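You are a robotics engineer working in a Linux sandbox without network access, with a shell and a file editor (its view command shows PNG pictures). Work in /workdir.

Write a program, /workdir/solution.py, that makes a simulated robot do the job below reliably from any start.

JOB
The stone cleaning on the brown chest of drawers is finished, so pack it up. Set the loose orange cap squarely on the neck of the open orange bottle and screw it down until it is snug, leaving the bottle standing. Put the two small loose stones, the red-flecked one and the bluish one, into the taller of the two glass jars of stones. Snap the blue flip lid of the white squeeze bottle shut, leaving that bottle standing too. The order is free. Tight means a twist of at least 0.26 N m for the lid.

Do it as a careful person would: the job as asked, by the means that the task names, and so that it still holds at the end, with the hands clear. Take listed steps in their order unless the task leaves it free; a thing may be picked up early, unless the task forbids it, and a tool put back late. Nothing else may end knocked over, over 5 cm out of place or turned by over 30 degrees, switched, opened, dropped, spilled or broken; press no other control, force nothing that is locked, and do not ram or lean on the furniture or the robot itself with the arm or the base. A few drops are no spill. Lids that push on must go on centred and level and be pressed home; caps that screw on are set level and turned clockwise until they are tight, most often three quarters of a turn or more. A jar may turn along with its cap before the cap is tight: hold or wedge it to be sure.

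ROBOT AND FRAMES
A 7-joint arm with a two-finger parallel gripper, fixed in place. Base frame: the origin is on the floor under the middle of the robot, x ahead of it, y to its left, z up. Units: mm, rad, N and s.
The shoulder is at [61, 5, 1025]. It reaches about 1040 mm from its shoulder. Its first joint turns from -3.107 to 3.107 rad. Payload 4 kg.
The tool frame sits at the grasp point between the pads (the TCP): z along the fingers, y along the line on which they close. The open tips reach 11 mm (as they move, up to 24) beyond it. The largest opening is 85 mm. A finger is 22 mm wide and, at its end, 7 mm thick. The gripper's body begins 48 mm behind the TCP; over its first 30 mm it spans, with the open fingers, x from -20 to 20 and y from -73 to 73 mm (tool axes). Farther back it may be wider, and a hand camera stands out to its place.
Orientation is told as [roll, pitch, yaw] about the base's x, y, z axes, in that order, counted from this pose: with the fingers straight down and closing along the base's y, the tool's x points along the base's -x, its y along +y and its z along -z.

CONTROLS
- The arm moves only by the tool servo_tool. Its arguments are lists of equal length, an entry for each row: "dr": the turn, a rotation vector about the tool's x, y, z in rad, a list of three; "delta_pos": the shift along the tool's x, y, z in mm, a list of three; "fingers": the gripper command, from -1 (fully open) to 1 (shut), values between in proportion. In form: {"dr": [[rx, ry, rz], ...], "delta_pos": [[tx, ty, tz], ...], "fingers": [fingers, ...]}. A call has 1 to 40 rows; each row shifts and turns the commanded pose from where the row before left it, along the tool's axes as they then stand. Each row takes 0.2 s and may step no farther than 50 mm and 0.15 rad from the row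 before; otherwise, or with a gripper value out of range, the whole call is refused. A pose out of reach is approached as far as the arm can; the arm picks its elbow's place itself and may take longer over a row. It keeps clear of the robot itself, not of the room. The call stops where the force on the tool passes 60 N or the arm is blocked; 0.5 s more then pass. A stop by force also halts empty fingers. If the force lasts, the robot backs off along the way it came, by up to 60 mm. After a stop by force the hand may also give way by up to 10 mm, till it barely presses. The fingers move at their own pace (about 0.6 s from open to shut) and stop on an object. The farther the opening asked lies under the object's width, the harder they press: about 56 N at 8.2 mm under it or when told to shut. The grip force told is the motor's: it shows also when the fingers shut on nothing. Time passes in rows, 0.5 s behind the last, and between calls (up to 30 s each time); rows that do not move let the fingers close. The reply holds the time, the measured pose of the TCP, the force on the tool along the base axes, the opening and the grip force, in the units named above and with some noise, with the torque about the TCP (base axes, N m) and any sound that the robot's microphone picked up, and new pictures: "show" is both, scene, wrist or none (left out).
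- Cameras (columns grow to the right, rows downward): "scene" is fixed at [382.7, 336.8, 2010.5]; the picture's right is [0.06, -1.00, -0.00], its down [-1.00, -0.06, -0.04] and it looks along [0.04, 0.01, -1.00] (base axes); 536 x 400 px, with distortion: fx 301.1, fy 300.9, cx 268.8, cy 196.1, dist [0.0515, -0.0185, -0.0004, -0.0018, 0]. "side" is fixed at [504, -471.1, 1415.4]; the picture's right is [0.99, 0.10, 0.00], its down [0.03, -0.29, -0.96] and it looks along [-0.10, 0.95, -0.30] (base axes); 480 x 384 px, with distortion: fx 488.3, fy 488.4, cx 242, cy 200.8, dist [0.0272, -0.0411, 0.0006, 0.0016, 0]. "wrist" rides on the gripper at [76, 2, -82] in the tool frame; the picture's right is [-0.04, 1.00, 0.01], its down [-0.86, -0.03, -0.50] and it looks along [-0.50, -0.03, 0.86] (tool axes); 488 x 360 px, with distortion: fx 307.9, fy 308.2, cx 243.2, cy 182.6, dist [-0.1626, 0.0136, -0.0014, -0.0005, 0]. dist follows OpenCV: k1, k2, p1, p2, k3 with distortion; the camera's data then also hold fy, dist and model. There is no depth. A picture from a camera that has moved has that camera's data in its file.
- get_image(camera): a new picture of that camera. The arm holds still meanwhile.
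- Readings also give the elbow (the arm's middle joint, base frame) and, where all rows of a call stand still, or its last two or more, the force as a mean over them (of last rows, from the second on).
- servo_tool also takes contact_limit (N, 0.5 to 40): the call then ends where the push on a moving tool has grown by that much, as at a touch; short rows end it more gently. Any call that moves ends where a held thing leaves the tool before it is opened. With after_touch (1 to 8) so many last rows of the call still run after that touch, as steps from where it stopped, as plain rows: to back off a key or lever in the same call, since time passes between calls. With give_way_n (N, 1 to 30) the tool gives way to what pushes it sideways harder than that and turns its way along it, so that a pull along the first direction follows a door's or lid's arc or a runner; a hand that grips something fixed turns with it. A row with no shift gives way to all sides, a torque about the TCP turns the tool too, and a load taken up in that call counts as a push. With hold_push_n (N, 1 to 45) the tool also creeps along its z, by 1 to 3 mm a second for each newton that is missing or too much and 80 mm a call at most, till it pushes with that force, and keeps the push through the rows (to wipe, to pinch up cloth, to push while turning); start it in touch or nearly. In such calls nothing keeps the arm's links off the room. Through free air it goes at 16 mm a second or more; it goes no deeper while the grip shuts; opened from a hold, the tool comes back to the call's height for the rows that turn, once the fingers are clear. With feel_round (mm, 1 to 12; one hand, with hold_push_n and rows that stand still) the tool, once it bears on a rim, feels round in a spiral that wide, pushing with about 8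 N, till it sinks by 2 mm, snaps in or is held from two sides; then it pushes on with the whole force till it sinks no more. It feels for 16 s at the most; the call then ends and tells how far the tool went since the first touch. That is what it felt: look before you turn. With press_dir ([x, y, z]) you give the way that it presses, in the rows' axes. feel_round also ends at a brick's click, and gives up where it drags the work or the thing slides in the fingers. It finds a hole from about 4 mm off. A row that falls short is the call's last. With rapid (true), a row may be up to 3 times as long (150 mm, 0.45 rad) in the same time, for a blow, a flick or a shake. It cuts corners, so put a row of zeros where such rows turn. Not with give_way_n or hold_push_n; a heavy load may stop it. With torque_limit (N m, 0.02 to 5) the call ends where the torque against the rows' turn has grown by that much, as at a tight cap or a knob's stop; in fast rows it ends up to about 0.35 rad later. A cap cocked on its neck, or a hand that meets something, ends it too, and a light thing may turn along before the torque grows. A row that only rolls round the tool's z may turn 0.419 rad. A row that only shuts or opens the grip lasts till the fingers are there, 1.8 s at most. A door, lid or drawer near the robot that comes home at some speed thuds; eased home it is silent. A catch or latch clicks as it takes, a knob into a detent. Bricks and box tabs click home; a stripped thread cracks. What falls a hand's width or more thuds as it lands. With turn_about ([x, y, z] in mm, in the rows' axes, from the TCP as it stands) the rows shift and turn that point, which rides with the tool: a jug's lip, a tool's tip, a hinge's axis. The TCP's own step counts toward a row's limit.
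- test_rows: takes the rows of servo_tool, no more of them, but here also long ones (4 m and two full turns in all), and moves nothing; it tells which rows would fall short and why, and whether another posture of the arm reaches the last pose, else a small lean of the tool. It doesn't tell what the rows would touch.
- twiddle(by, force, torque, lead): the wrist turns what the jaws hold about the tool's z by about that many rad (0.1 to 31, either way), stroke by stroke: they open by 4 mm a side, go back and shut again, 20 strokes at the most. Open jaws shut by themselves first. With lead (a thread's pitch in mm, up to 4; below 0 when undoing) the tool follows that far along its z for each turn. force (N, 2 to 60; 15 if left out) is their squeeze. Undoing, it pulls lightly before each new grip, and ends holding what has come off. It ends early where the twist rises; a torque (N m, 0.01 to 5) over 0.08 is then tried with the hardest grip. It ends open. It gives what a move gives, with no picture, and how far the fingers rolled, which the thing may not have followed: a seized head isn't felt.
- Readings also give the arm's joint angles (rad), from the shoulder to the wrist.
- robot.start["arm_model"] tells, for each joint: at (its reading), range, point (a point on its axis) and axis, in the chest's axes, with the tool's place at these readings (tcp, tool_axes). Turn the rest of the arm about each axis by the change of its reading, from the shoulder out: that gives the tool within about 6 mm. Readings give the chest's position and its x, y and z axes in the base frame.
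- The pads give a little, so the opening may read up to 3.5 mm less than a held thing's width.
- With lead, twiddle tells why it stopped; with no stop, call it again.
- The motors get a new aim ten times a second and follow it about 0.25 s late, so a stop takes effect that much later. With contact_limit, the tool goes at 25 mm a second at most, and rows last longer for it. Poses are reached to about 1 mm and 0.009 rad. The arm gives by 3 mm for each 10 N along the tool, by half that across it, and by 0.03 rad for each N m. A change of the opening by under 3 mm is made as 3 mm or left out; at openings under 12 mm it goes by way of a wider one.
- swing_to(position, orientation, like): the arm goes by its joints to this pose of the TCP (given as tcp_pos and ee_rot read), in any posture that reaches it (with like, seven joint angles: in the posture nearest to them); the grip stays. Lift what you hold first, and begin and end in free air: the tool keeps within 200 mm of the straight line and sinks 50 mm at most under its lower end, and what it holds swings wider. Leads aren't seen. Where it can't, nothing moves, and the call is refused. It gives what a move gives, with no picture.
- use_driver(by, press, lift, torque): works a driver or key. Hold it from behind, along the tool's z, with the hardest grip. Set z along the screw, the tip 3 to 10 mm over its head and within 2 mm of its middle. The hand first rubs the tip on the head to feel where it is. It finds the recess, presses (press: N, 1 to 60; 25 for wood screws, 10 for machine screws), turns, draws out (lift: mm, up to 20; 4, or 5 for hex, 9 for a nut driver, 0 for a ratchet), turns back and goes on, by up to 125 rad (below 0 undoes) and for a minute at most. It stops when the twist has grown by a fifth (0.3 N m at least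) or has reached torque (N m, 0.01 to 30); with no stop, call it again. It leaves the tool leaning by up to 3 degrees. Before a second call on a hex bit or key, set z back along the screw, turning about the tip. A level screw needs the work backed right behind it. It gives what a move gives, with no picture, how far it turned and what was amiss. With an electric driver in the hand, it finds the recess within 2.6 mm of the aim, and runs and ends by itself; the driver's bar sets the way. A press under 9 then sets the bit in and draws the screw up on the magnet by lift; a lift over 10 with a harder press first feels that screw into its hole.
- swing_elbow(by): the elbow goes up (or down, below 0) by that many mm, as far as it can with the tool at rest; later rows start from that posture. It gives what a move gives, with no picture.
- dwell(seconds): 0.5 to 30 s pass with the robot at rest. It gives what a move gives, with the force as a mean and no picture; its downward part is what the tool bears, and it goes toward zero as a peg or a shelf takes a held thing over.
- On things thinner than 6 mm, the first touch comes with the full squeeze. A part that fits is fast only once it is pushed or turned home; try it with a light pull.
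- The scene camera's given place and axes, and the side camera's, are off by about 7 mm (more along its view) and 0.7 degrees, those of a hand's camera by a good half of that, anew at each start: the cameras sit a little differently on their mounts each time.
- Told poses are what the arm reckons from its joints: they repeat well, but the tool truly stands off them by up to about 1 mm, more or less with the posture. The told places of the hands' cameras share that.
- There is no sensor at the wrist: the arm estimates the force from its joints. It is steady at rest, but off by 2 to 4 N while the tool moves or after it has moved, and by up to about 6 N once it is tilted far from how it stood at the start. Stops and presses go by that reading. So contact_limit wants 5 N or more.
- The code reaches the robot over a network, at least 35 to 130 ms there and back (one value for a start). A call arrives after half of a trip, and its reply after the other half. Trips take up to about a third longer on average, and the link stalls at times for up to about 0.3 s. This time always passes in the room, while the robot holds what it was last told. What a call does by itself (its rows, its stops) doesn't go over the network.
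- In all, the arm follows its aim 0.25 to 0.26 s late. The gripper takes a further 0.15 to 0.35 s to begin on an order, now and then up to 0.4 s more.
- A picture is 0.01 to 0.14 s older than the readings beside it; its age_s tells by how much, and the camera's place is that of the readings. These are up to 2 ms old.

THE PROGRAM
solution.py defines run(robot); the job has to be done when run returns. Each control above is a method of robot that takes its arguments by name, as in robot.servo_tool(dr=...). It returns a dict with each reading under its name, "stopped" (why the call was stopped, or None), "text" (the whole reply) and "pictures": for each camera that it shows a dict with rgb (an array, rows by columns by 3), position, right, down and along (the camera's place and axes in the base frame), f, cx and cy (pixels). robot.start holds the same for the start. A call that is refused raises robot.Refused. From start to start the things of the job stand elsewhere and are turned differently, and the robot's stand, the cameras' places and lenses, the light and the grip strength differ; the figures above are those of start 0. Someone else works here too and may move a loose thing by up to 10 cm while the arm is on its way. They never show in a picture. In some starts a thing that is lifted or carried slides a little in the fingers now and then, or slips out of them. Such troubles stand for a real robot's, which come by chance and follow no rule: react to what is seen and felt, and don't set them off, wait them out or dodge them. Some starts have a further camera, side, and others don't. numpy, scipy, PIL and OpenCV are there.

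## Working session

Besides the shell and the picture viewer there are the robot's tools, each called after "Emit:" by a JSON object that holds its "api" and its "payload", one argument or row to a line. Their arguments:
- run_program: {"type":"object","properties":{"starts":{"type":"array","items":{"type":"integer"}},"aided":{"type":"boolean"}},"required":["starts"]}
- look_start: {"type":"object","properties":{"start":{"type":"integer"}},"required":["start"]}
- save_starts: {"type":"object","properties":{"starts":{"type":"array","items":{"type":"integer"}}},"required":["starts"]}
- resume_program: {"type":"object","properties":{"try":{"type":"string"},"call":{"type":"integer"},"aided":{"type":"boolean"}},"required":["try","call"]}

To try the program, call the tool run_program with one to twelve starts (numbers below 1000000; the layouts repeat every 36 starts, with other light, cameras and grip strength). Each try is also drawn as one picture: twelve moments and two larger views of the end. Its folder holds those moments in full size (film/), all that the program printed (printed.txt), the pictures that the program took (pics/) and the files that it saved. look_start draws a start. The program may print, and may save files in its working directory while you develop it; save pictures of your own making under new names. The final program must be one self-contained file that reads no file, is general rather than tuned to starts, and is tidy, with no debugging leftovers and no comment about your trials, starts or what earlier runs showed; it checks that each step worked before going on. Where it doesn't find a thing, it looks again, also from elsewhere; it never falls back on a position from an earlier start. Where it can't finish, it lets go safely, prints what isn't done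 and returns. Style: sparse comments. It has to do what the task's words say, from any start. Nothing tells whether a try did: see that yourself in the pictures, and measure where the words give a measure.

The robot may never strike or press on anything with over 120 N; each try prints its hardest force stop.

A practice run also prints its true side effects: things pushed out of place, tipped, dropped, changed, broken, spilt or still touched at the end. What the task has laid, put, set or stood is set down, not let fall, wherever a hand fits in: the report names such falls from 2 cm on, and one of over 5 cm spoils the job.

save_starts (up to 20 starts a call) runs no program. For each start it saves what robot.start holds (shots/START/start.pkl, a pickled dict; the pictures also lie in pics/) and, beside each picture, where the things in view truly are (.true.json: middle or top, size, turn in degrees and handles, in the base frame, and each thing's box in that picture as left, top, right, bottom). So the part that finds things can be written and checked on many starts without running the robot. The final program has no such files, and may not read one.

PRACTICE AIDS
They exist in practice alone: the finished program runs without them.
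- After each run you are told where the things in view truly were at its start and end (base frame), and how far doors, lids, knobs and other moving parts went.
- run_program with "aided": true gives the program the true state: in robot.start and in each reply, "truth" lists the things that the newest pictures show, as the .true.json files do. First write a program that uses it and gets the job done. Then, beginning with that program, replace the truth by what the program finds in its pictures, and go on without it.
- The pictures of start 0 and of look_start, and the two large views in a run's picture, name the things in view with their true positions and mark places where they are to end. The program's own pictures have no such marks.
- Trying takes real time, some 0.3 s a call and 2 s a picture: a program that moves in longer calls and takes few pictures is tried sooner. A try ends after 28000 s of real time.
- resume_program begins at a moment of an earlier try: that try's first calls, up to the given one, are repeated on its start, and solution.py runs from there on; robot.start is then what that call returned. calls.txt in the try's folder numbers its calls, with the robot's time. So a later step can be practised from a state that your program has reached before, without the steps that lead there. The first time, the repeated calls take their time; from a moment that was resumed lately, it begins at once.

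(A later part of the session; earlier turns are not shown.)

```bash
cd /workdir && cat src/25_top.py src/27_room.py src/30_calib.py src/35_map.py
```

```text
# ---------------------------------------------------------------- the chest's top

def disc(radius):
    return cv2.getStructuringElement(cv2.MORPH_ELLIPSE, (2 * radius + 1,) * 2)


def morph(mask, operation, radius):
    return cv2.morphologyEx(mask.astype(np.uint8), operation, disc(radius)) > 0


def largest(mask, weights=None, share=1.0):
    """The biggest patch of a mask, and any others that have this share of its size."""
    labels, count = ndimage.label(mask)
    if not count:
        return mask
    sizes = ndimage.sum(mask if weights is None else weights, labels, range(1, count + 1))
    return np.isin(labels, 1 + np.flatnonzero(sizes >= share * sizes.max()))


def log_colour(rgb, blur=0.7):
    """Per pixel: redness log(R/G), blueness log(B/G) and log brightness."""
    r, g, b = np.log(cv2.GaussianBlur(rgb.astype(np.float32), (0, 0), blur) + 6).transpose(2, 0, 1)
    return np.dstack([r - g, b - g, (r + g) / 2])


class Top:
    """The chest's top: a level rectangle whose second axis points to the wall behind it."""

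    def __init__(self, points, z, shoulder):
        (x, y), size, angle = cv2.minAreaRect(points[:, :2].astype(np.float32))
        self.z = z
        self.centre = np.array([x, y, z])
        back = heading(np.radians(angle) + (np.pi / 2 if size[0] > size[1] else 0))
        self.back = back if back @ (self.centre - shoulder) > 0 else -back
        self.along = np.cross(self.back, UP)
        self.axes = np.column_stack([self.along, self.back, UP])
        self.half = np.array([max(size), min(size)]) / 2

    def rise_to(self, z):
        self.z = self.centre[2] = z

    def point(self, local):
        return self.centre + np.asarray(local, float) @ self.axes.T

    def local(self, points):
        return (points - self.centre) @ self.axes

    def grid(self, step, margin=0.0):
        x, y = (np.arange(-half, half, s) for half, s in zip(self.half + margin, np.broadcast_to(step, 2)))
        return self.point(np.stack(np.meshgrid(x, y, [0.0], indexing="ij"), -1)[:, :, 0])

    def holds(self, points, margin=0.0):
        return np.all(np.abs(self.local(points)[..., :2]) < self.half - margin, -1)


def rough_top(scene, shoulder):
    """The big brown patch in the overhead picture, put at a common furniture height."""
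    rows, columns = np.indices(scene.rgb.shape[:2])
    central = np.exp(-((columns - scene.centre[0]) ** 2 + (rows - scene.centre[1]) ** 2) / (2 * 130.0 ** 2))
    colour = log_colour(scene.rgb, 1.5)
    warmth = 3 * colour[..., 0] - colour[..., 1]
    wood = morph(warmth > 0.5 * np.percentile(warmth[central > 0.7], 80), cv2.MORPH_OPEN, 2)
    wood = ndimage.binary_fill_holes(morph(wood, cv2.MORPH_CLOSE, 3))
    wood = largest(morph(wood, cv2.MORPH_OPEN, 8), central, 0.25)
    if wood.sum() < 3000:
        raise Trouble("the chest of drawers is not in view")
    z = 800.0
    return Top(scene.on_level(np.argwhere(wood)[::5, ::-1], z), z, shoulder)


class Room:
    """Distances to the robot's mast, to the two walls of the chest's corner and to whatever stands on it."""

    CELL = 4.0

    def __init__(self, top, heights):
        """`heights` gives, for points of the top, how high above them things reach."""
        self.top = top
        self.low = np.array([-top.half[0] - 220, -top.half[1] - 220, -30.0])
        high = np.array([top.half[0] + 40, top.half[1] + 40, 500.0])
        x, y, z = (np.arange(lo, hi, self.CELL) for lo, hi in zip(self.low, high))
        local = np.stack(np.meshgrid(x, y, [0.0], indexing="ij"), -1)[:, :, 0]
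        grid = top.point(local)
        level = heights(grid)
        level = np.where(level > 0, level, -25.0)
        level[np.any(local[..., :2] > top.half + 10, -1) | (norm(grid[..., :2] - MAST) < 40)] = np.inf
        self.distance = (ndimage.distance_transform_edt(z > level[..., None]).astype(np.float32) - 0.5) * self.CELL

    def gaps(self, points):
        cells = np.round((self.top.local(points) - self.low) / self.CELL).astype(int)
        return self.distance.flat[np.ravel_multi_index(np.moveaxis(cells, -1, 0), self.distance.shape, "clip")]

    def clearance(self, poses, body):
        return min(self.gaps(position + body @ axes.T).min() for position, axes in poses)


def ceiling(top, points):
    """How high anything on the chest may reach: the picture at the wall is taller than the rest."""
    return np.where(top.local(points)[..., 1] > top.half[1] - 110, 0.41, 0.325) * top.z * top.holds(points, -30)


# ---------------------------------------------------------------- the hand camera's true place

class Calibration:
    """Finds how the hand camera really sits, from features that its pictures share."""

    SPREAD = np.array([3.5, 3.5, 6.0, 0.006, 0.006, 0.006])

    def __init__(self):
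        self.mount = np.zeros(6)
        self.views, self.features, self.pairs = [], [], []
        self.sift = cv2.SIFT_create(900, contrastThreshold=0.012, edgeThreshold=8, enable_precise_upscale=True)

    def add(self, view):
        grey = cv2.cvtColor(view.rgb, cv2.COLOR_RGB2GRAY)
        keys, codes = self.sift.detectAndCompute(grey, morph(view.usable, cv2.MORPH_ERODE, 4).astype(np.uint8))
        if len(keys) < 10:
            return
        rays = view.rays([key.pt for key in keys])
        for other, (other_rays, other_codes) in zip(self.views, self.features):
            if norm(other.eye - view.eye) < 25:
                continue
            matches = np.array([(a.queryIdx, a.trainIdx) for a, b in cv2.BFMatcher().knnMatch(codes, other_codes, 2)
                                if a.distance < 0.8 * b.distance], int).reshape(-1, 2)
            a, b = rays[matches[:, 0]], other_rays[matches[:, 1]]
            good = np.abs(self.misses(view, other, a, b)) < 9
            if good.sum() >= 6:
                self.pairs.append((view, other, a[good], b[good]))
        self.views.append(view)
        self.features.append((rays, codes))

    @staticmethod
    def misses(first, second, a, b):
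        """By about how many pixels matched rays pass each other."""
        base = unit(second.eye - first.eye)
        a, b = np.cross(a @ first.axes.T, base), np.cross(b @ second.axes.T, base)
        return first.focal[0] * (np.cross(a, b) @ base) / np.sqrt(norm(a) ** 2 + norm(b) ** 2 + 1e-6)

    def solve(self):
        def residuals(scaled):
            for view in self.views:
                view.correct(scaled * self.SPREAD)
            parts = [(self.misses(*pair), min(1, 40 / len(pair[2]))) for pair in self.pairs]
            return np.concatenate([np.sign(e) * np.sqrt(w * np.log1p((e / soft) ** 2)) for e, w in parts] + [scaled])

        scaled = self.mount / self.SPREAD
        for soft in (2.0, 0.5):
            scaled = optimize.least_squares(residuals, scaled, ftol=1e-5, max_nfev=25).x
        self.mount = scaled * self.SPREAD
        for view in self.views:
            view.correct(self.mount)

    def cloud(self):
        """The matched features as points in space."""
        points = [np.zeros((0, 3))]
        for first, second, a, b in self.pairs:
            good = np.abs(self.misses(first, second, a, b)) < 1
            a, b = a[good] @ first.axes.T, b[good] @ second.axes.T
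            across = np.cross(a, b)
            depth = np.sum(np.cross(second.eye - first.eye, b) * across, 1) / np.maximum(norm(across) ** 2, 1e-9)
            points.append((first.eye + a * depth[:, None])[(norm(across) > 0.15) & (depth > 0)])
        return np.vstack(points)


def top_height(views, top):
    """The level at which the wood grain of all pictures falls into one."""
    grains = []
    for view in views:
        colour = log_colour(view.rgb, 0.8)
        grain = colour[..., 2] - cv2.GaussianBlur(colour[..., 2], (0, 0), 3)
        grain /= np.sqrt(cv2.GaussianBlur(grain ** 2, (0, 0), 5)) + 0.005
        grains.append(grain * (view.usable & (colour[..., 0] > 0.12)))
    grid = top.grid((9.0, 2.5))

    def agreement(z):
        stack = np.array([view.sample(grain, grid + UP * (z - top.z)) for view, grain in zip(views, grains)])
        return np.sum(stack.sum(0) ** 2) - np.sum(stack ** 2)

    z = max(top.z + np.arange(-150, 150, 4.0), key=agreement)
    return max(z + np.arange(-4, 4, 0.25), key=agreement)


# ---------------------------------------------------------------- what stands on the chest

def classify(view, top):
    """Sort a picture's pixels by how their colour differs from the wood's."""
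    colour = log_colour(view.rgb)
    grid = top.grid(6.0, -20)
    samples = view.sample(colour, grid)[view.sees(grid)]
    samples = samples[(samples[:, 0] > 0.15) & (samples[:, 1] < 0.03) & (samples[:, 1] > -0.55)]
    view.tint = colour - np.median(samples if len(samples) > 50 else colour.reshape(-1, 3), 0)
    red, blue, light = cv2.GaussianBlur(view.tint, (0, 0), 0.7).transpose(2, 0, 1)
    view.pale = 0.82 * blue - 0.57 * red
    pink = 0.57 * blue + 0.82 * red
    view.pink = np.where(view.rgb[..., 0] > 240, np.maximum(pink, 0), pink)
    odd = (view.pale < -0.13) | (view.pale > 0.21) | (np.abs(view.pink) > 0.06)
    wood = (~odd & view.usable).astype(np.float32)
    odd |= light - cv2.blur(light * wood, (81, 81)) / (cv2.blur(wood, (81, 81)) + 1e-3) > 0.3
    view.bare = ~morph(morph(odd, cv2.MORPH_OPEN, 1), cv2.MORPH_CLOSE, 2) & view.usable
    view.orange = 0.5 * np.clip(light, 0, 0.5) - blue > 0.33
    view.warm = odd & (view.pale < 0.05) & (blue < 0.1)
    view.red = (pink > 0.2) & (blue > 0.1) & (blue < 0.45)
    view.blue = blue > 0.55
    view.grey = (view.pale > 0.24) & (np.abs(pink + 0.08) < 0.17) & ~view.blue


def share(views, kind, points, weights=None):
    """Of the pictures that see each point, the share that show this kind of pixel there."""
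    hits, seen = 0.0, 1e-6
    for view in views:
        values = view.sample(np.dstack([getattr(view, kind) * view.usable, view.usable]), points)
        weight = 1.0 if weights is None else weights(view, points)
        hits, seen = hits + weight * values[..., 0], seen + weight * values[..., 1]
    return hits / (np.maximum(seen, min(3, len(views))) if weights is None else seen)


def steepness(view, points):
    return np.exp(-(norm((points - view.eye)[..., :2]) / (view.eye - points)[..., 2] / 0.45) ** 2) + 1e-3


def exact_top(views, top, shoulder):
    grid = top.grid(4.0, (150, 100))
    wood = morph(share(views, "bare", grid) > 0.5, cv2.MORPH_OPEN, 4)
    return Top(grid[wood & largest(morph(wood, cv2.MORPH_CLOSE, 6), share=0.3)], top.z, shoulder)
```

```bash
cd /workdir && cat src/40_find.py src/45_scene.py src/50_move.py
```

```text
def peaks(score, grid, count, apart):
    """The best places of a map with their scores, this far from each other at least."""
    score, found = score.copy(), []
    for _ in range(count):
        best = np.unravel_index(np.argmax(score), score.shape)
        if score[best] <= 0:
            break
        found.append((grid[best], score[best]))
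        score[norm((grid - grid[best])[..., :2]) < apart] = 0
    return found


def search(score, guess, spread, rounds=14, count=300):
    """Maximise a score that takes rows of parameters, by drawing ever closer round the best rows."""
    random = np.random.default_rng(0)
    spread = np.asarray(spread, float)
    rows = guess + spread * random.uniform(-1, 1, (4 * count, len(spread)))
    for turn in range(rounds):
        scores = score(rows)
        best = rows[np.argsort(-scores)[:count // 12]]
        scatter = 0.6 * best.std(0) + 0.15 * spread * 0.65 ** turn
        rows = np.vstack([best, random.choice(best, count) + scatter * random.normal(size=(count, len(spread)))])
    return best[0], scores.max()


def ring_score(views, contrast, rows, gap, depth=0.0):
    """How well level circles (x, y, z, radius), or drums this deep under them, lie on an edge.

    `contrast` rates the step in tint from outside to inside."""
    spokes, total, seen = heading(around(40)), 0.0, 0.0
    for view in views:
        image = np.dstack([view.tint, view.usable])
        near_side = (view.eye - rows[:, :3]) @ spokes.T > rows[:, 3:]
        centres = rows[:, None, :3] - UP * depth * near_side[..., None]
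        inner, outer = (view.sample(image, centres + spokes * (rows[:, 3, None, None] + side * gap))
                        for side in (-1, 1))
        usable = inner[..., 3] * outer[..., 3] > 0.99
        total, seen = total + (contrast(inner[..., :3] - outer[..., :3]) * usable).sum(1), seen + usable.sum(1)
    return total / np.maximum(seen, 28 * min(len(views), 4))


def fit_ring(views, contrast, guess, spread, gaps=(2.5, 0.8), depth=0.0):
    for gap in gaps:
        guess, score = search(lambda rows: ring_score(views, contrast, rows, gap, depth), guess, spread)
        spread = np.minimum(spread, gap)
    return guess, ring_score(views, contrast, guess[None], max(gap, 2.0), depth)[0]


def greyer(step):
    return np.tanh((0.82 * step[..., 1] - 0.57 * step[..., 0]) / 0.2)


def more_orange(step):
    return np.tanh((step[..., 2] - step[..., 1]) / 0.8)


def hollow(step):
    return np.tanh((norm(step * [1, 0.6, 0.5]) - 0.7 * step[..., 2]) / 0.7)


def find_jars(views, top):
    """Columns of grey stones that stand in a grey ring of glass, as (x, y, top of the stones, radius)."""
    grid = top.grid(4.0, -40)
    spokes = heading(around(16))
    column = np.mean([share(views, "grey", grid + UP * h) for h in (20, 45, 70, 95)], 0)
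    column = cv2.GaussianBlur(column, (0, 0), 3) - cv2.GaussianBlur(column, (0, 0), 12)
    jars = []
    for place, _ in peaks(column, grid, 6, 70):
        ring, score = fit_ring(views, greyer, [*place[:2], top.z + 4, 55], [12, 12, 0, 13], (3.0,))
        within = ring_score(views, greyer, ring * [[1, 1, 1, part] for part in (0.72, 0.76, 0.8)], 3.0).min()
        jars.append((min(score, 0.2 - within), ring))
    jars = sorted(jars, key=lambda jar: -jar[0])
    print("#", [round(float(j[0]), 2) for j in jars])
    levels = np.arange(40, 240, 3.0)
    for _, ring in jars[:2]:
        solid = share(views, "grey", ring[:3] + spokes * 14 + UP * levels[:, None, None]).mean(1)
        ring[2] += levels[np.argmax(np.cumsum(solid - 0.8 * solid[:20].mean()))]
    return sorted([ring for score, ring in jars[:2] if score > 0.2], key=lambda ring: -ring[2] - 4 * ring[3])


def shows_stack(view, jar):
    """Whether a picture from above has the pale stones in the middle of this jar."""
    middle = jar[:3] + np.vstack([heading(around(16)) * radius for radius in (8, 14, 20)])
    print("# jar", np.median(view.sample(view.pale, middle)))
    return np.median(view.sample(view.pale, middle)) > 0.14


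def find_bottle(views, top):
    """The mouth above the tallest orange thing, as (x, y, z, radius)."""
    grid = top.grid(4.0, -10)
    column = np.mean([share(views, "orange", grid + UP * top.z * h) for h in (0.19, 0.22, 0.25, 0.27)], 0)
    mouths = []
    for place, filled in peaks(cv2.GaussianBlur(column, (0, 0), 3), grid, 3, 60):
        ring, score = fit_ring(views, hollow, [*place[:2], 1.29 * top.z, 17], [14, 14, 20, 3], (4.0, 2.0))
        mouths.append((score * filled, ring))
    print("#", [round(float(j[0]), 2) for j in mouths])
    score, ring = max(mouths, key=lambda mouth: mouth[0], default=(0, None))
    return ring if score > 0.12 else None


def bottle_surface(height):
    """Points and normals of an oval bottle with round shoulders, its long side along x."""
    levels, spokes = np.r_[0, np.linspace(0.005, 0.86, 40)], heading(around(120))
    spokes /= np.sum(np.abs(spokes) ** 2.5, 1, keepdims=True) ** 0.4
    taper = np.interp(levels, [0, 0.005, 0.03, 0.66, 0.73, 0.8, 0.94], [0.3, 0.1, 0, 0, 0.1, 0.32, 1])[:, None, None]
    points = height * (spokes * ((1 - taper) * [0.215, 0.134, 0] + taper * 0.072) + UP * levels[:, None, None])
    return points, unit(np.cross(np.gradient(points, axis=1), np.gradient(points, axis=0)))


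def bottle_yaw(views, top, mouth, yaws):
    """Which of these bearings of the bottle's long side puts its outline best on the pictures' edges."""
    foot = at_height(mouth, top.z)
    points, normals = bottle_surface(mouth[2] - top.z)
    scores = np.zeros(len(yaws))
    for view in views:
        image = np.dstack([view.tint, view.usable])
        for i, yaw in enumerate(yaws):
            turn = rot(UP * yaw)
            facing = np.sum(normals * ((view.eye - foot) @ turn - points), -1) > 0
            outline = facing & ~(np.roll(facing, 1, 1) & np.roll(facing, -1, 1) & np.roll(facing, 1, 0))
            places, outward = foot + points[outline] @ turn.T, normals[outline] @ turn.T
            for gap in (2.0, 4.0):
                inner, outer = (view.sample(image, places + outward * side) for side in (-gap, gap))
                scores[i] += np.mean(np.tanh(norm((inner - outer)[:, :3]) / 0.6) * inner[:, 3] * outer[:, 3])
    return yaws[np.argmax(ndimage.gaussian_filter1d(scores, 0.04 / abs(yaws[1] - yaws[0])))]


def find_lid(views, top):
    """The middle of a small blue thing at a bottle's height, above something white."""
    grid = top.grid(6.0, -20)[:, :, None] + UP * np.arange(0.2, 0.31, 0.01)[:, None] * top.z
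    blue = share(views, "blue", grid)
    blue = ndimage.gaussian_filter(blue, (1.5, 1.5, 1)) - ndimage.gaussian_filter(blue, (9, 9, 1))
    place, score = (peaks(blue, grid, 1, 0) + [(None, 0)])[0]
    print("#", [round(float(j[1]), 2) for j in peaks(blue, grid, 2, 80)])
    return place if score > 0.2 else None


def spot_looks(view, grid, step):
    """For each place of a grid: the tint and speckle of a stone-sized spot, and how much bare wood lies round it."""
    def mean(image, radius):
        kernel = disc(round(radius / step)).astype(np.float32)
        return cv2.filter2D(image, -1, kernel / kernel.sum())

    light = view.tint[..., 2]
    speckle = np.abs(light - cv2.GaussianBlur(light, (0, 0), 2))
    image = view.sample(np.dstack([view.tint, speckle, view.usable, view.bare]), grid)
    rim = (mean(image[..., 4:], 36) * 36 ** 2 - mean(image[..., 4:], 26) * 26 ** 2) / (36 ** 2 - 26 ** 2)
    return np.dstack([mean(image[..., :5], 10), rim[..., 1] / np.maximum(rim[..., 0], 0.5)]).transpose(2, 0, 1)


def ramp(value, zero, one):
    return np.clip((value - zero) / (one - zero), 0, 1)


def find_small(views, top, jars):
    """The likeliest places of the cap and the stones, for those that are seen."""
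    grid = top.grid(2.0, 5) + UP * 12
    scores, seen = 0.0, 0.0
    for view in views:
        red, blue, light, speckle, usable, alone = spot_looks(view, grid, 2.0)
        stone = ramp(speckle, 0.015, 0.05) * ramp(light, -0.35, -0.1)
        looks = [stone * ramp(blue, 0.05, 0.12) * ramp(red, -0.25, -0.16) * ramp(red, 0.15, 0.05)
                 * ramp(0.57 * blue + 0.82 * red, -0.04, 0.01),
                 stone * ramp(blue, 0.15, 0.25) * ramp(blue, 0.7, 0.55) * ramp(red, -0.18, -0.26),
                 ramp(0.5 * light - blue, 0.3, 0.45) * ramp(light, 0.1, 0.3) * ramp(speckle, 0.1, 0.06)]
        weight = (usable > 0.98) * np.sqrt(steepness(view, grid))
        scores, seen = scores + np.array(looks + [ramp(alone, 0.2, 0.7)]) * weight, seen + weight
    *scores, alone = scores / np.maximum(seen, 0.8)
    for jar in jars:
        alone *= norm(grid[..., :2] - jar[:2]) > jar[3] + 5
    halo = disc(16) - np.pad(disc(14), 2)
    found = {}
    for name, score in zip((RED_STONE, BLUE_STONE, CAP), scores):
        score = cv2.GaussianBlur(score, (0, 0), 2.5)
        best = peaks((score - 0.7 * cv2.dilate(score, halo)) * alone, grid, 2, 40)
        print("#", [round(float(j[1]), 2) for j in best])
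        if best and best[0][1] > 0.35:
            weight = score * (norm(grid - best[0][0]) < 22)
            found[name] = np.tensordot(weight, grid, 2) / weight.sum()
    return found


def fit_stone(view, top, place):
    """The middle of the speckled patch near this place in a close picture, or None."""
    offsets = np.arange(-45.0, 46)
    grid = at_height(place, top.z + 11) + np.stack(np.meshgrid(offsets, offsets, [0.0]), -1)[:, :, 0]
    odd = morph(view.sample(~view.bare & view.usable & (view.tint[..., 1] > 0), grid) > 0.5, cv2.MORPH_CLOSE, 3)
    kernel = np.pad(disc(13), 11) / disc(13).sum() - 0.7 * (disc(24) - np.pad(disc(19), 5)) / (np.pi * 215)
    match = cv2.filter2D(odd.astype(np.float32), -1, kernel) * (norm(grid - grid[45, 45]) < 16)
    for middle, score in peaks(match, grid, 1, 0):
        print("# stone", round(float(score), 2))
        if score > 0.5:
            return grid[morph(odd, cv2.MORPH_OPEN, 4) & (norm(grid - middle) < 20)].mean(0)
    return None


def lid_outline(lid):
    """Points on the collar and on the flap of a lid (x, y, z of the collar's top, radius, hinge bearing, opening)."""
    centre, radius, out = lid[:3], lid[3], heading(lid[4])
    ring = heading(around(20)) * radius
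    flap = np.vstack([ring, ring + UP * 0.4 * radius]) - out * 1.05 * radius
    return (centre + np.vstack([ring, ring - UP * 0.85 * radius]),
            centre + out * 1.05 * radius + flap @ rot(np.cross(UP, out) * lid[5]).T)


def fit_lid(views, guess, spread):
    """The lid whose outline best covers the blue patches, and how well it does."""
    patches = []
    for view in views:
        zone = view.cover(np.asarray(guess[:3]) + box_points([(-65, 65), (-65, 65), (-15, 40)], 200)) & view.usable
        if zone.any():
            x, y, w, h = cv2.boundingRect(zone.astype(np.uint8))
            blue = ramp(view.tint[..., 1], 0.3, 0.6)
            patches.append((view, (x, y), ((2 * blue - 1) * zone)[y:y + h, x:x + w].astype(np.float32)))

    def overlap(lid):
        parts, total, area = lid_outline(lid), 0.0, 1.0
        for view, corner, blue in patches:
            mask = np.zeros(blue.shape, np.uint8)
            for part in parts:
                pixels = np.round((view.project(part) - corner) * 16).astype(np.int32)
                cv2.fillConvexPoly(mask, cv2.convexHull(pixels), 1, shift=4)
            count = cv2.countNonZero(mask)
            total, area = total + cv2.mean(blue, mask)[0] * count, area + count
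        return total, area

    lid, _ = search(lambda rows: np.array([overlap(row)[0] for row in rows]), guess, spread, 18, 120)
    return lid, np.divide(*overlap(lid))


class Scene:
    """Where the things of the job are, and how high the rest may reach."""

    def __init__(self, views, top):
        self.top, self.views = top, list(views)
        self.jars = find_jars(views, top)
        self.mouth = find_bottle(views, top)
        self.lid = find_lid(views, top)
        self.small = find_small(views, top, self.jars)

    def heights(self, grid, without):
        def near(place, radius):
            return norm(grid[..., :2] - place[:2]) < radius

        def shows(kind, level, height=0.0):
            return share(self.views, kind, grid + UP * height, steepness) > level

        top, inside = self.top, self.top.holds(grid, 10)
        taken = ~shows("bare", 0.45) & inside
        for place in self.small.values():
            taken &= ~near(place, 25)
        for jar in self.jars:
            taken &= ~near(jar, jar[3] + 10)
        taken = ndimage.binary_fill_holes(morph(taken, cv2.MORPH_OPEN, 2))
        taken |= morph(taken, cv2.MORPH_DILATE, 3) & ~inside
        heights = taken * ceiling(top, grid)
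        grey = morph(shows("grey", 0.6) & taken, cv2.MORPH_OPEN, 4)
        heights[taken & ~grey & morph(shows("red", 0.55, 15), cv2.MORPH_DILATE, 3)] = 40
        posts = [(place, 19, 24) for name, place in self.small.items() if name not in without]
        posts += [(jar, jar[3], tall * jar[3]) for jar, tall in zip(self.jars, JAR_HEIGHTS)][JAR in without:]
        warm = shows("warm", 0.5, 40) & taken
        if self.lid is not None:
            low = near(self.lid, 65) | near(self.lid, 300) & ~morph(grey, cv2.MORPH_DILATE, 7)
            heights[low] = np.minimum(heights[low], 0.205 * top.z)
            posts += [(self.lid, 45, self.lid[2] + 55 - top.z)] * (LID not in without)
            warm &= ~near(self.lid, 300)
        if self.mouth is not None:
            height = self.mouth[2] - top.z
            heights[taken & near(self.mouth, 65)] = height - 30
            posts += [(self.mouth, 22, height + 24), (self.mouth, 30, height - 10)] * (BOTTLE not in without)
            warm &= ~near(self.mouth, 65)
        urn = largest(morph(warm, cv2.MORPH_OPEN, 3))
        if urn.any():
            centre, radius = cv2.minEnclosingCircle(grid[urn][:, :2].astype(np.float32))
            if 40 < radius < 75:
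                heights[taken & ~morph(grey, cv2.MORPH_DILATE, 2) & near(centre, radius + 15)] = 0.18 * top.z
                posts += [(centre, radius, 0.18 * top.z), (centre, 36, 0.24 * top.z)]
        for place, radius, height in posts:
            heights = np.maximum(heights, height * near(place, radius))
        return heights

    def room(self, *without):
        return Room(self.top, lambda grid: self.heights(grid, without))


# ---------------------------------------------------------------- moving and looking

class Looker:
    """Takes the hand about above the chest, and pictures with it."""

    def __init__(self, robot):
        self.robot = robot
        self.arm = Arm(robot)
        self.calibration = Calibration()
        self.top = self.room = self.load = None

    def route(self, poses, straight=0.0):
        """Poses along the way that the joints would take, or nearer to the straight line."""
        arm, path = self.arm, []
        for first, last in zip(poses, poses[1:]):
            a, b = arm.posture(*first), arm.posture(*last)
            count = int(np.abs((a - b) * [3, 3, 0, 2, 1, 1, 0.6]).max() / 0.2) + 2
            for t in np.linspace(0, 1, count + 1)[1:-1]:
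                position, axes = arm.pose_of(a + (b - a) * t)
                line = first[0] + (last[0] - first[0]) * t
                path.append(arm.eased(position + (line - position) * straight, axes) or (position, axes))
            path.append(last)
        return path

    def travel(self, pose, **options):
        arm, body = self.arm, hand_points(round(self.arm.width))
        need = min(25, self.room.clearance([arm.aim, pose], body) - 5)
        for lift, straight in itertools.product((0, 40, 80, 130, 190), (0.0, 1.0)):
            via = [arm.eased(position + UP * lift, axes) for position, axes in (arm.aim, pose) if lift]
            path = self.route([arm.aim] + [p for p in via if p] + [pose], straight)
            if self.room.clearance(path, body) >= need:
                break
        else:
            raise Trouble("the hand has no free way")
        arrived = arm.move(path, **options)
        if arm.stopped and "robot's body" not in arm.stopped:
            raise Trouble("the arm " + arm.stopped)
        if not arrived or abs(arm.joints[2]) > 0.3 and self.room.clearance([pose], body) > 24:
            if not arm.swing(*pose) and not arrived:
                raise Trouble("the arm fell short")

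    def viewpoint(self, eye, target, spin):
        """The easy and free pose that comes nearest to seeing `target` from `eye`."""
        arm, body = self.arm, hand_points(round(self.arm.width))
        steps = np.arange(-10, 11) * (20 + 1.5 * np.abs(np.arange(-10, 11)))
        tries = np.stack(np.meshgrid(steps, steps, [-80, -40, 0, 40, 90, 150], around(16)), -1).reshape(-1, 4)
        found = []
        for nod in (0.12, 0.3, -0.05):
            positions, axes = arm.camera_poses(eye + tries[:, :3], target, tries[:, 3], nod)
            q = arm.posture(positions, axes)
            good = (arm.reaches(positions, axes, 0.04) & (q[:, 1] > 0.22) & (np.abs(q[:, 0] + 0.15) < 1.5)
                    & (np.abs(q[:, 6]) < 2.2) & (axes[:, 2, 2] < -0.45))
            cost = (norm(tries[:, :3] * [1, 1, 0.6]) / 25 + 0.5 * np.abs(q[:, 6] - spin)
                    + 0.4 * norm(q - arm.joints) + 6 * abs(nod - 0.12))
            found += zip(cost[good], positions[good], axes[good])
        for _, position, axes in sorted(found, key=lambda f: f[0]):
            if self.room.clearance([(position, axes)], body) > 29:
                return position, axes
        raise Trouble("no place to look from")

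    def snap(self):
        """A picture of the hand camera from where it is."""
        self.arm.move([], rest=1, show="wrist")
        view = View(self.arm.reply["pictures"]["wrist"])
        view.correct(self.calibration.mount)
        view.mask_fingers(*self.arm.pose, self.arm.width)
        if self.load:
            view.usable &= ~view.cover(self.arm.position + self.load.outline @ self.arm.axes.T)
        classify(view, self.top)
        return view

    def tour(self, sights):
        """Pictures of (eye, target, wrist angle); those that can't be had are left out."""
        views = []
        for sight in sights:
            try:
                self.travel(self.viewpoint(*sight))
            except Trouble as trouble:
                print("#", trouble)
                if self.arm.stopped:
                    raise
                continue
            views.append(self.snap())
        if len(views) < min(2, len(sights)):
            raise Trouble("too few pictures")
        return views

    def circle(self, point, height, radius=85):
        """Pictures of a point from four sides, the last from nearly above."""
        away = unit(at_height(point - self.arm.shoulder, 0))
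        return self.tour([(point + (away * u + np.cross(UP, away) * w) * radius + UP * height, point, 0)
                          for u, w in ((-0.3, 1), (-1, 0), (-0.3, -1), (0.2, 0))])

    def calibrate(self, views):
        for view in views:
            self.calibration.add(view)
        self.calibration.solve()

    def get_ready(self):
        """Rise into the elbow-up posture and find the level of the chest's top."""
        arm = self.arm
        if arm.position[2] < 1250:
            arm.move([(at_height(arm.position, 1250), arm.axes)])
        scene = View(self.robot.start["pictures"]["scene"])
        top = self.top = rough_top(scene, arm.shoulder)
        self.room = Room(top, lambda points: ceiling(top, points) * 1.4)
        out = bearing(arm.position - arm.shoulder)
        spin = np.clip(arm.posture(*arm.pose)[6], -2, 2)
        for turned, z, distance in itertools.product((1, 0.5, 0), (1260, 1235), (440, 400, 470)):
            if arm.swing(at_height(arm.shoulder + heading(out) * distance, z), tool_axes(out + spin * turned)):
                break
        near = np.clip(top.local(arm.shoulder)[0], -200, 100)
        views = self.tour([(top.point([near + along, back, 590]), top.point([0.5 * near, 0, 0]), turn * np.sign(spin))
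                           for along, back, turn in ((-160, -60, 1.6), (0, -140, 0.5), (0, 20, -0.5), (160, -60, -1.6))])
        self.calibrate(views)
        z = top_height(views, top)
        self.top = Top(scene.on_level(scene.project(top.grid(10.0).reshape(-1, 3)), z), z, arm.shoulder)
        self.room = Room(self.top, lambda points: ceiling(self.top, points))
        return views

    def overview(self, shift=0.0):
        top = self.top
        stops = [(along, -0.9) for along in (0.65, 0.3, -0.05, -0.4, -0.75)]
        stops += [(along, 0.25) for along in (-0.95, -0.65, -0.35, -0.05, 0.25, 0.6)]
        return self.tour([(top.point([along * top.half[0] + shift, back * top.half[1], 0.6 * top.z]),
                           top.point([0.85 * along * top.half[0], 0, 0]), 0) for along, back in stops])
```

```bash
cd /workdir && sed -n 1,330p src/60_job.py
```

```text
# ---------------------------------------------------------------- the job

def worth(clearance):
    """What a clearance counts for in choosing a way: much while it is small."""
    return 22 * np.tanh(clearance / 13) if clearance > 0 else -np.inf


def turned(pose, centre, angle):
    """This pose turned anticlockwise about the upright through `centre`."""
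    turn = rot(UP * angle)
    return centre + turn @ (pose[0] - centre), turn @ pose[1]


def moved(poses, offset):
    return [(position + offset, axes) for position, axes in poses]


def foot_in_hand(axes, width, gap, slide=0.0):
    """Where, in the tool frame, a thing's foot lies when the tips that pinch it clear the top by `gap`."""
    up = axes[..., 2, :]
    x = np.clip(slide - 15 * up[..., 0], -7, 7)
    height = gap + x * up[..., 0] + 11 * np.abs(up[..., 0]) + (width / 2 + 10) * np.abs(up[..., 1])
    return np.stack([x, 0 * x, 0 * x + tip_reach(width)], -1) - up * np.asarray(height)[..., None]


def flap_push(lid, axes):
    """For shut fingers held so: the TCP's way that folds the flap down, and its leverage at the start."""
    radius, out = lid[3], heading(lid[4])
    pin, hinge = np.cross(UP, out), lid[:3] + out * 1.05 * radius

    def touch(angle, spot):
        """Where the TCP stands to touch the flap's rim, or its face (None), and which way it pushes."""
        length, face = -rot(pin * angle) @ out, rot(pin * angle) @ UP
        point, push, overhang = hinge + radius * (0.4 * face + 1.85 * length), -face, 0.0
        if spot is not None:
            spoke = length * np.cos(spot) + pin * np.sin(spot)
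            point, overhang = hinge + radius * (0.4 * face + 1.05 * length + spoke), 12.0
            push = unit(np.cross(axes[:, 2], np.cross(face, spoke)))
            push *= -np.sign(push @ (spoke + 0.01 * face))
        corner = np.clip(push @ axes * 4, -1, 1) * [11, 7.5, 0] + UP * (tip_reach(0) - overhang)
        return point - axes @ corner, push, push @ np.cross(point - hinge, pin)

    spot = max(np.linspace(-1.0, 1.0, 11), key=lambda s: touch(lid[5], s)[2])
    stops = [touch(angle, spot if axes[:, 2] @ rot(pin * angle) @ UP > 0.05 else None)
             for angle in np.linspace(max(lid[5], 0.35), 0.15, 12)]
    start, push, leverage = stops[0]
    return [start - 11 * push] + [stop[0] for stop in stops], leverage


class Load(collections.namedtuple("Load", "name foot pitch way opening")):
    """A thing in the hand: its foot in the tool frame, and how the hand came down to it."""

    @property
    def outline(self):
        ring = heading(around(16)) * (self.opening / 2 - 6)
        return self.foot + np.vstack([ring - UP, ring + 27 * UP]) @ self.way[0][1]


class Screwer:
    """Turns a cap that sits on its neck, with a new grip at either end of the hand's free stroke."""

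    LEAD, THREAD = 0.64, 4.7  # mm for each rad; rad until it is down

    def __init__(self, arm, load, stroke):
        self.arm, self.load, self.stroke = arm, load, stroke
        self.level = self.cap()[2]
        self.used = self.total = 0.0
        self.hardest = 52.0

    def cap(self):
        return self.arm.position + self.arm.axes @ self.load.foot

    def wind(self, angle, shift=0.0, rate=0.14, **options):
        """Turn the hand clockwise about the cap while it shifts."""
        position, axes = self.arm.aim
        centre = position + axes @ self.load.foot
        parts = np.linspace(0, 1, int(abs(angle) / rate) + 2)[1:]
        self.arm.move([turned((position + shift * part, axes), centre + shift * part, -angle * part)
                       for part in parts], **options)
        angle -= wrap(rotvec(self.arm.aim[1] @ axes.T)[2] + angle)
        self.used += angle
        return angle

    def ease(self, angle=0.0, rise=1.0):
        """Take the pressure off."""
        self.wind(angle, self.arm.position + rise * UP - self.arm.aim[0], step=8)

    def crept(self):
        """How far the hand has slid down the cap."""
        return self.level - self.LEAD * np.clip(self.total, 0, self.THREAD) - self.cap()[2]

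    def make_room(self, angle):
        """Grip anew if the stroke has no room for this turn, or the hand has slid down."""
        if not -0.01 < self.used + angle < self.stroke or self.crept() > 2:
            self.ease()
            self.arm.grip(self.load.opening - 4)
            self.wind(self.stroke * (angle < 0) - self.used, UP * (self.crept() + 3))
            self.arm.grip(0, rest=2)

    def twist(self, angle, push):
        self.make_room(angle)
        self.arm.bear_down(push, 2)
        self.total += self.wind(angle, -self.LEAD * angle * UP)

    def turn_bottle_back(self, angle):
        """Off the chest by a hair, the bottle follows without the cap coming undone."""
        count = int(angle / (self.stroke - 0.05)) + 1
        for _ in range(count):
            self.make_room(-angle / count)
            self.ease(rise=9)
            self.wind(-angle / count, rate=0.07)
            self.arm.shift(-9 * UP, step=2)

    def wrench(self):
        """One hard stroke; tell whether the pads held. Pressed with 50 N, the bottle resists some 0.5 N m."""
        self.make_room(0.52)
        self.arm.bear_down(self.hardest, 2.5)
        dev_twist(self, 0, 1)
        if self.crept() < 3:
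            self.total += self.wind(0.3, rate=0.11)
        held = self.crept() < 3 and not self.arm.stopped
        if not held:
            self.hardest = max(26, 0.85 * self.hardest if self.arm.stopped else 0.95 * self.arm.force[2])
        dev_twist(self, 0, 1)
        self.ease(0.1)
        return held

    def release(self):
        """Keep turning clockwise while the fingers open, so that they cannot drag the cap back."""
        self.wind(0.1, rate=0.015, opening=self.load.opening)


class Job(Looker):
    def __init__(self, robot):
        super().__init__(robot)
        self.scene = self.hinge = None
        self.done = []
        self.way_out = []
        self.surveys = 0

    def survey(self, earlier=()):
        """Look the whole chest over, each time from other places."""
        self.room = Room(self.top, lambda points: ceiling(self.top, points))
        if not self.load:
            self.arm.grip(OPEN)
        views = self.overview((0, 60, -60)[self.surveys % 3])
        self.surveys += 1
        if earlier:
            self.calibrate(views)
            views += earlier
            self.top.rise_to(top_height(views, self.top))
            self.top = exact_top(views, self.top, self.arm.shoulder)
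        self.scene = Scene(views, self.top)
        self.room = self.scene.room()
        dev_scene(self)

    def rising(self, pose, direction, straight, room, opening):
        """A way up into free air that is straight at first, then leans and dodges as needed; or None."""
        arm, body = self.arm, hand_points(opening)
        way = [(pose[0] + direction * d, pose[1]) for d in np.linspace(0, straight, 4)]
        if not all(arm.reaches(*p) for p in way):
            return None
        shifts = [0 * UP, *heading(around(6)) * 7]
        turns = [0 * UP, 0.08 * UP, -0.08 * UP, *heading(around(8)) * 0.05, *heading(around(8)) * 0.14]
        while way[-1][0][2] < 1.325 * self.top.z + 50:
            position, axes = way[-1]
            options = []
            for shift, turn in itertools.product(shifts, turns):
                step = position + shift + UP * 20, rot(turn) @ axes
                if arm.reaches(*step) and np.abs(arm.posture(*step) - arm.posture(*way[-1])).max() < 0.6:
                    free = room.clearance([step], body)
                    options.append((min(free, 22) - 0.2 * norm(shift) - 25 * norm(turn), step))
                    if options[-1][0] >= 22:
                        break
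            if not options:
                return None
            way.append(max(options, key=lambda option: option[0])[1])
        return way

    def withdraw(self):
        """Back up the way that the hand came down."""
        self.way_out = [pose for pose in self.way_out if pose[0][2] > self.arm.position[2] + 3]
        if not self.arm.move(self.way_out, step=20):
            raise Trouble("the hand did not get back up")
        self.way_out = []

    def approach(self, poses):
        if not self.arm.move(poses, step=20, contact_limit=9):
            raise Trouble("the hand " + (self.arm.stopped or "fell short"))

    def carry_to(self, way):
        """Bring the load to the upper end of this way."""
        self.travel(way[-1], step=25)
        self.way_out = way
        self.check_load()

    def check_load(self):
        if self.arm.width < 8:
            raise Trouble("it slipped out of the fingers")

    def let_go(self, opening):
        self.arm.grip(opening, rest=3)
        self.arm.aim, self.load = self.arm.pose, None

    # ------------------------------------------------------------ picking up

    def plan_pick(self, name, width, gap, pitches):
        """The freest way down to a thing; `pitches` maps the tool's possible leans to their costs."""
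        arm, room, body = self.arm, self.scene.room(name), hand_points(width + 18)
        rolls, slides = ([0], [0]) if name == CAP else (np.arange(-3, 4) * 0.07, [-4, 0, 4])
        yaw, pitch, roll, slide = (a.ravel() for a in np.meshgrid(around(72), list(pitches), rolls, slides))
        axes = tool_axes(yaw, pitch, roll)
        feet = foot_in_hand(axes, width, gap, slide)
        positions = at_height(self.scene.small[name], self.top.z) - np.einsum("nij,nj->ni", axes, feet)
        cost = (np.array([pitches[p] for p in pitch]) + 35 * np.abs(roll) + 0.5 * np.abs(slide)
                + 0.3 * np.abs(arm.posture(positions, axes)[:, 6]) + 3 * ~arm.reaches(positions, axes, 0.15))
        best, plan = -np.inf, None
        for i in sorted(np.flatnonzero(arm.reaches(positions, axes, 0.02)), key=cost.__getitem__):
            grasp = positions[i], axes[i]
            if worth(room.clearance([grasp], body)) - cost[i] <= best + 0.5:
                continue
            for direction in (UP, -axes[i][:, 2]):
                way = self.rising(grasp, direction, 55, room, width + 18)
                merit = worth(room.clearance(way, body)) - cost[i] if way else -np.inf
                if merit > best:
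                    best, plan = merit, (way, pitch[i], feet[i])
                    note = name, pitch[i], roll[i], slide[i], room.clearance(way, body), arm.posture(*grasp)
        if plan is None:
            raise Trouble("the hand has no room at the " + name)
        print("# plan", note)
        return plan

    def pick(self, name, width, gap, pitches, locate):
        """Take a thing up; `locate` tells its exact place from a last picture."""
        arm, opening = self.arm, width + 18
        way, pitch, foot = self.plan_pick(name, width, gap, pitches)
        arm.grip(opening)
        self.travel(way[-1])
        self.way_out = way
        self.approach(way[:2:-1])
        place = locate(self.snap())
        if place is None:
            raise Trouble("it is no longer where it was seen")
        dev_err(name, place)
        arm.aim = arm.pose
        way = self.way_out = moved(way[:4], at_height(place - self.scene.small[name], 0)) + way[4:]
        self.approach(way[2::-1])
        arm.grip(width + 6)
        arm.grip(0, rest=2)
        print("# width", arm.width)
        if not 0.5 * width < arm.width < width + 10:
            arm.grip(opening)
            raise Trouble("the fingers missed it")
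        self.load = Load(name, foot, pitch, way, opening)
        self.withdraw()
        self.check_load()

    def put_back(self):
        way = self.load.way
        self.carry_to(way)
        self.approach(way[:0:-1])
        self.arm.move(moved(way[:1], -3 * UP), step=2, contact_limit=5)
        self.let_go(self.load.opening)
        self.withdraw()

    def look_at_small(self, name):
        if name not in self.scene.small:
            raise Trouble("the " + name + " was not found")
        place = self.scene.small[name]
        views = self.tour([(place + self.top.along * side + UP * 0.5 * self.top.z, place, 0) for side in (-35, 35)])
        self.scene.views += views
        return views

    # ------------------------------------------------------------ the stones

    def plan_drop(self, jar, foot):
        """The most upright way down into the jar."""
        room, body = self.scene.room(JAR), hand_points(40)
        rim = at_height(jar, self.top.z + JAR_HEIGHTS[0] * jar[3])
        plans = []
        for pitch, yaw in itertools.product(np.arange(-3, 7) * 0.1, around(24)):
            axes = tool_axes(yaw, pitch)
            low = rim - UP * 50 - axes @ foot, axes
            if self.arm.reaches(*low, 0.03) and self.arm.reaches(low[0] - 75 * axes[:, 2], axes):
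                merit = worth(room.clearance([low], body)) - 20 * abs(pitch) - 0.7 * abs(self.arm.posture(*low)[6])
                plans.append((merit, low, pitch))
        for _, low, pitch in sorted(plans, key=lambda plan: -plan[0]):
            way = self.rising(low, -low[1][:, 2], 75, room, 40)
            if way and room.clearance(way, body) > 4:
                print("# drop", (pitch, room.clearance(way, body)))
                return way
        raise Trouble("the hand has no room at the jar")

    def pack_stone(self, name):
        arm, top = self.arm, self.top
        if len(self.scene.jars) < 2:
            raise Trouble("the two jars were not found")
        picked = not self.load
        if picked:
            self.look_at_small(name)
            pitches = {pitch: 12 * abs(pitch) for pitch in np.arange(-8, 11) * 0.08}
            self.pick(name, 30, 4, pitches, lambda view: fit_stone(view, top, self.scene.small[name]))
        jar = self.scene.jars[0]
        way = self.plan_drop(jar, self.load.foot)
        self.carry_to(way)
        if picked and not shows_stack(self.snap(), jar):
            raise Trouble("the jar is no longer where it was seen")
        self.approach(way[:0:-1])
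        arm.move(moved(way[:1], 14 * way[0][1][:, 2]), step=2, contact_limit=5)
        self.check_load()
        print("# rim", arm.position[2] - way[0][0][2], arm.width)
        if not arm.stopped or arm.position[2] > way[0][0][2] + 20:
            raise Trouble("the hand did not feel the jar's rim at the expected depth")
        arm.shift(-2.5 * arm.axes[:, 2])
        self.let_go(arm.width + 6)
        self.withdraw()
        arm.grip(0)
        if arm.width > 8:
            raise Trouble("it stayed between the fingers")
        dev_jar(self, name)

    # ------------------------------------------------------------ the cap

    def plan_turns(self, room, mouth, pitch, foot):
        """The pose that seats the cap at the start of the longest free clockwise stroke, and that stroke."""
        arm, body, yaws = self.arm, hand_points(60), -around(48)
        poses = [(mouth[:3] - 2 * UP - tool_axes(yaw, pitch) @ foot, tool_axes(yaw, pitch)) for yaw in yaws]
        good = [arm.reaches(*pose, 0.03) and arm.reaches(pose[0] + UP * 32, pose[1])
                and room.clearance([pose], body) >= 12 for pose in poses]
        runs = [(good[i:] + good[:i] + [False]).index(False) for i in range(48)]
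```

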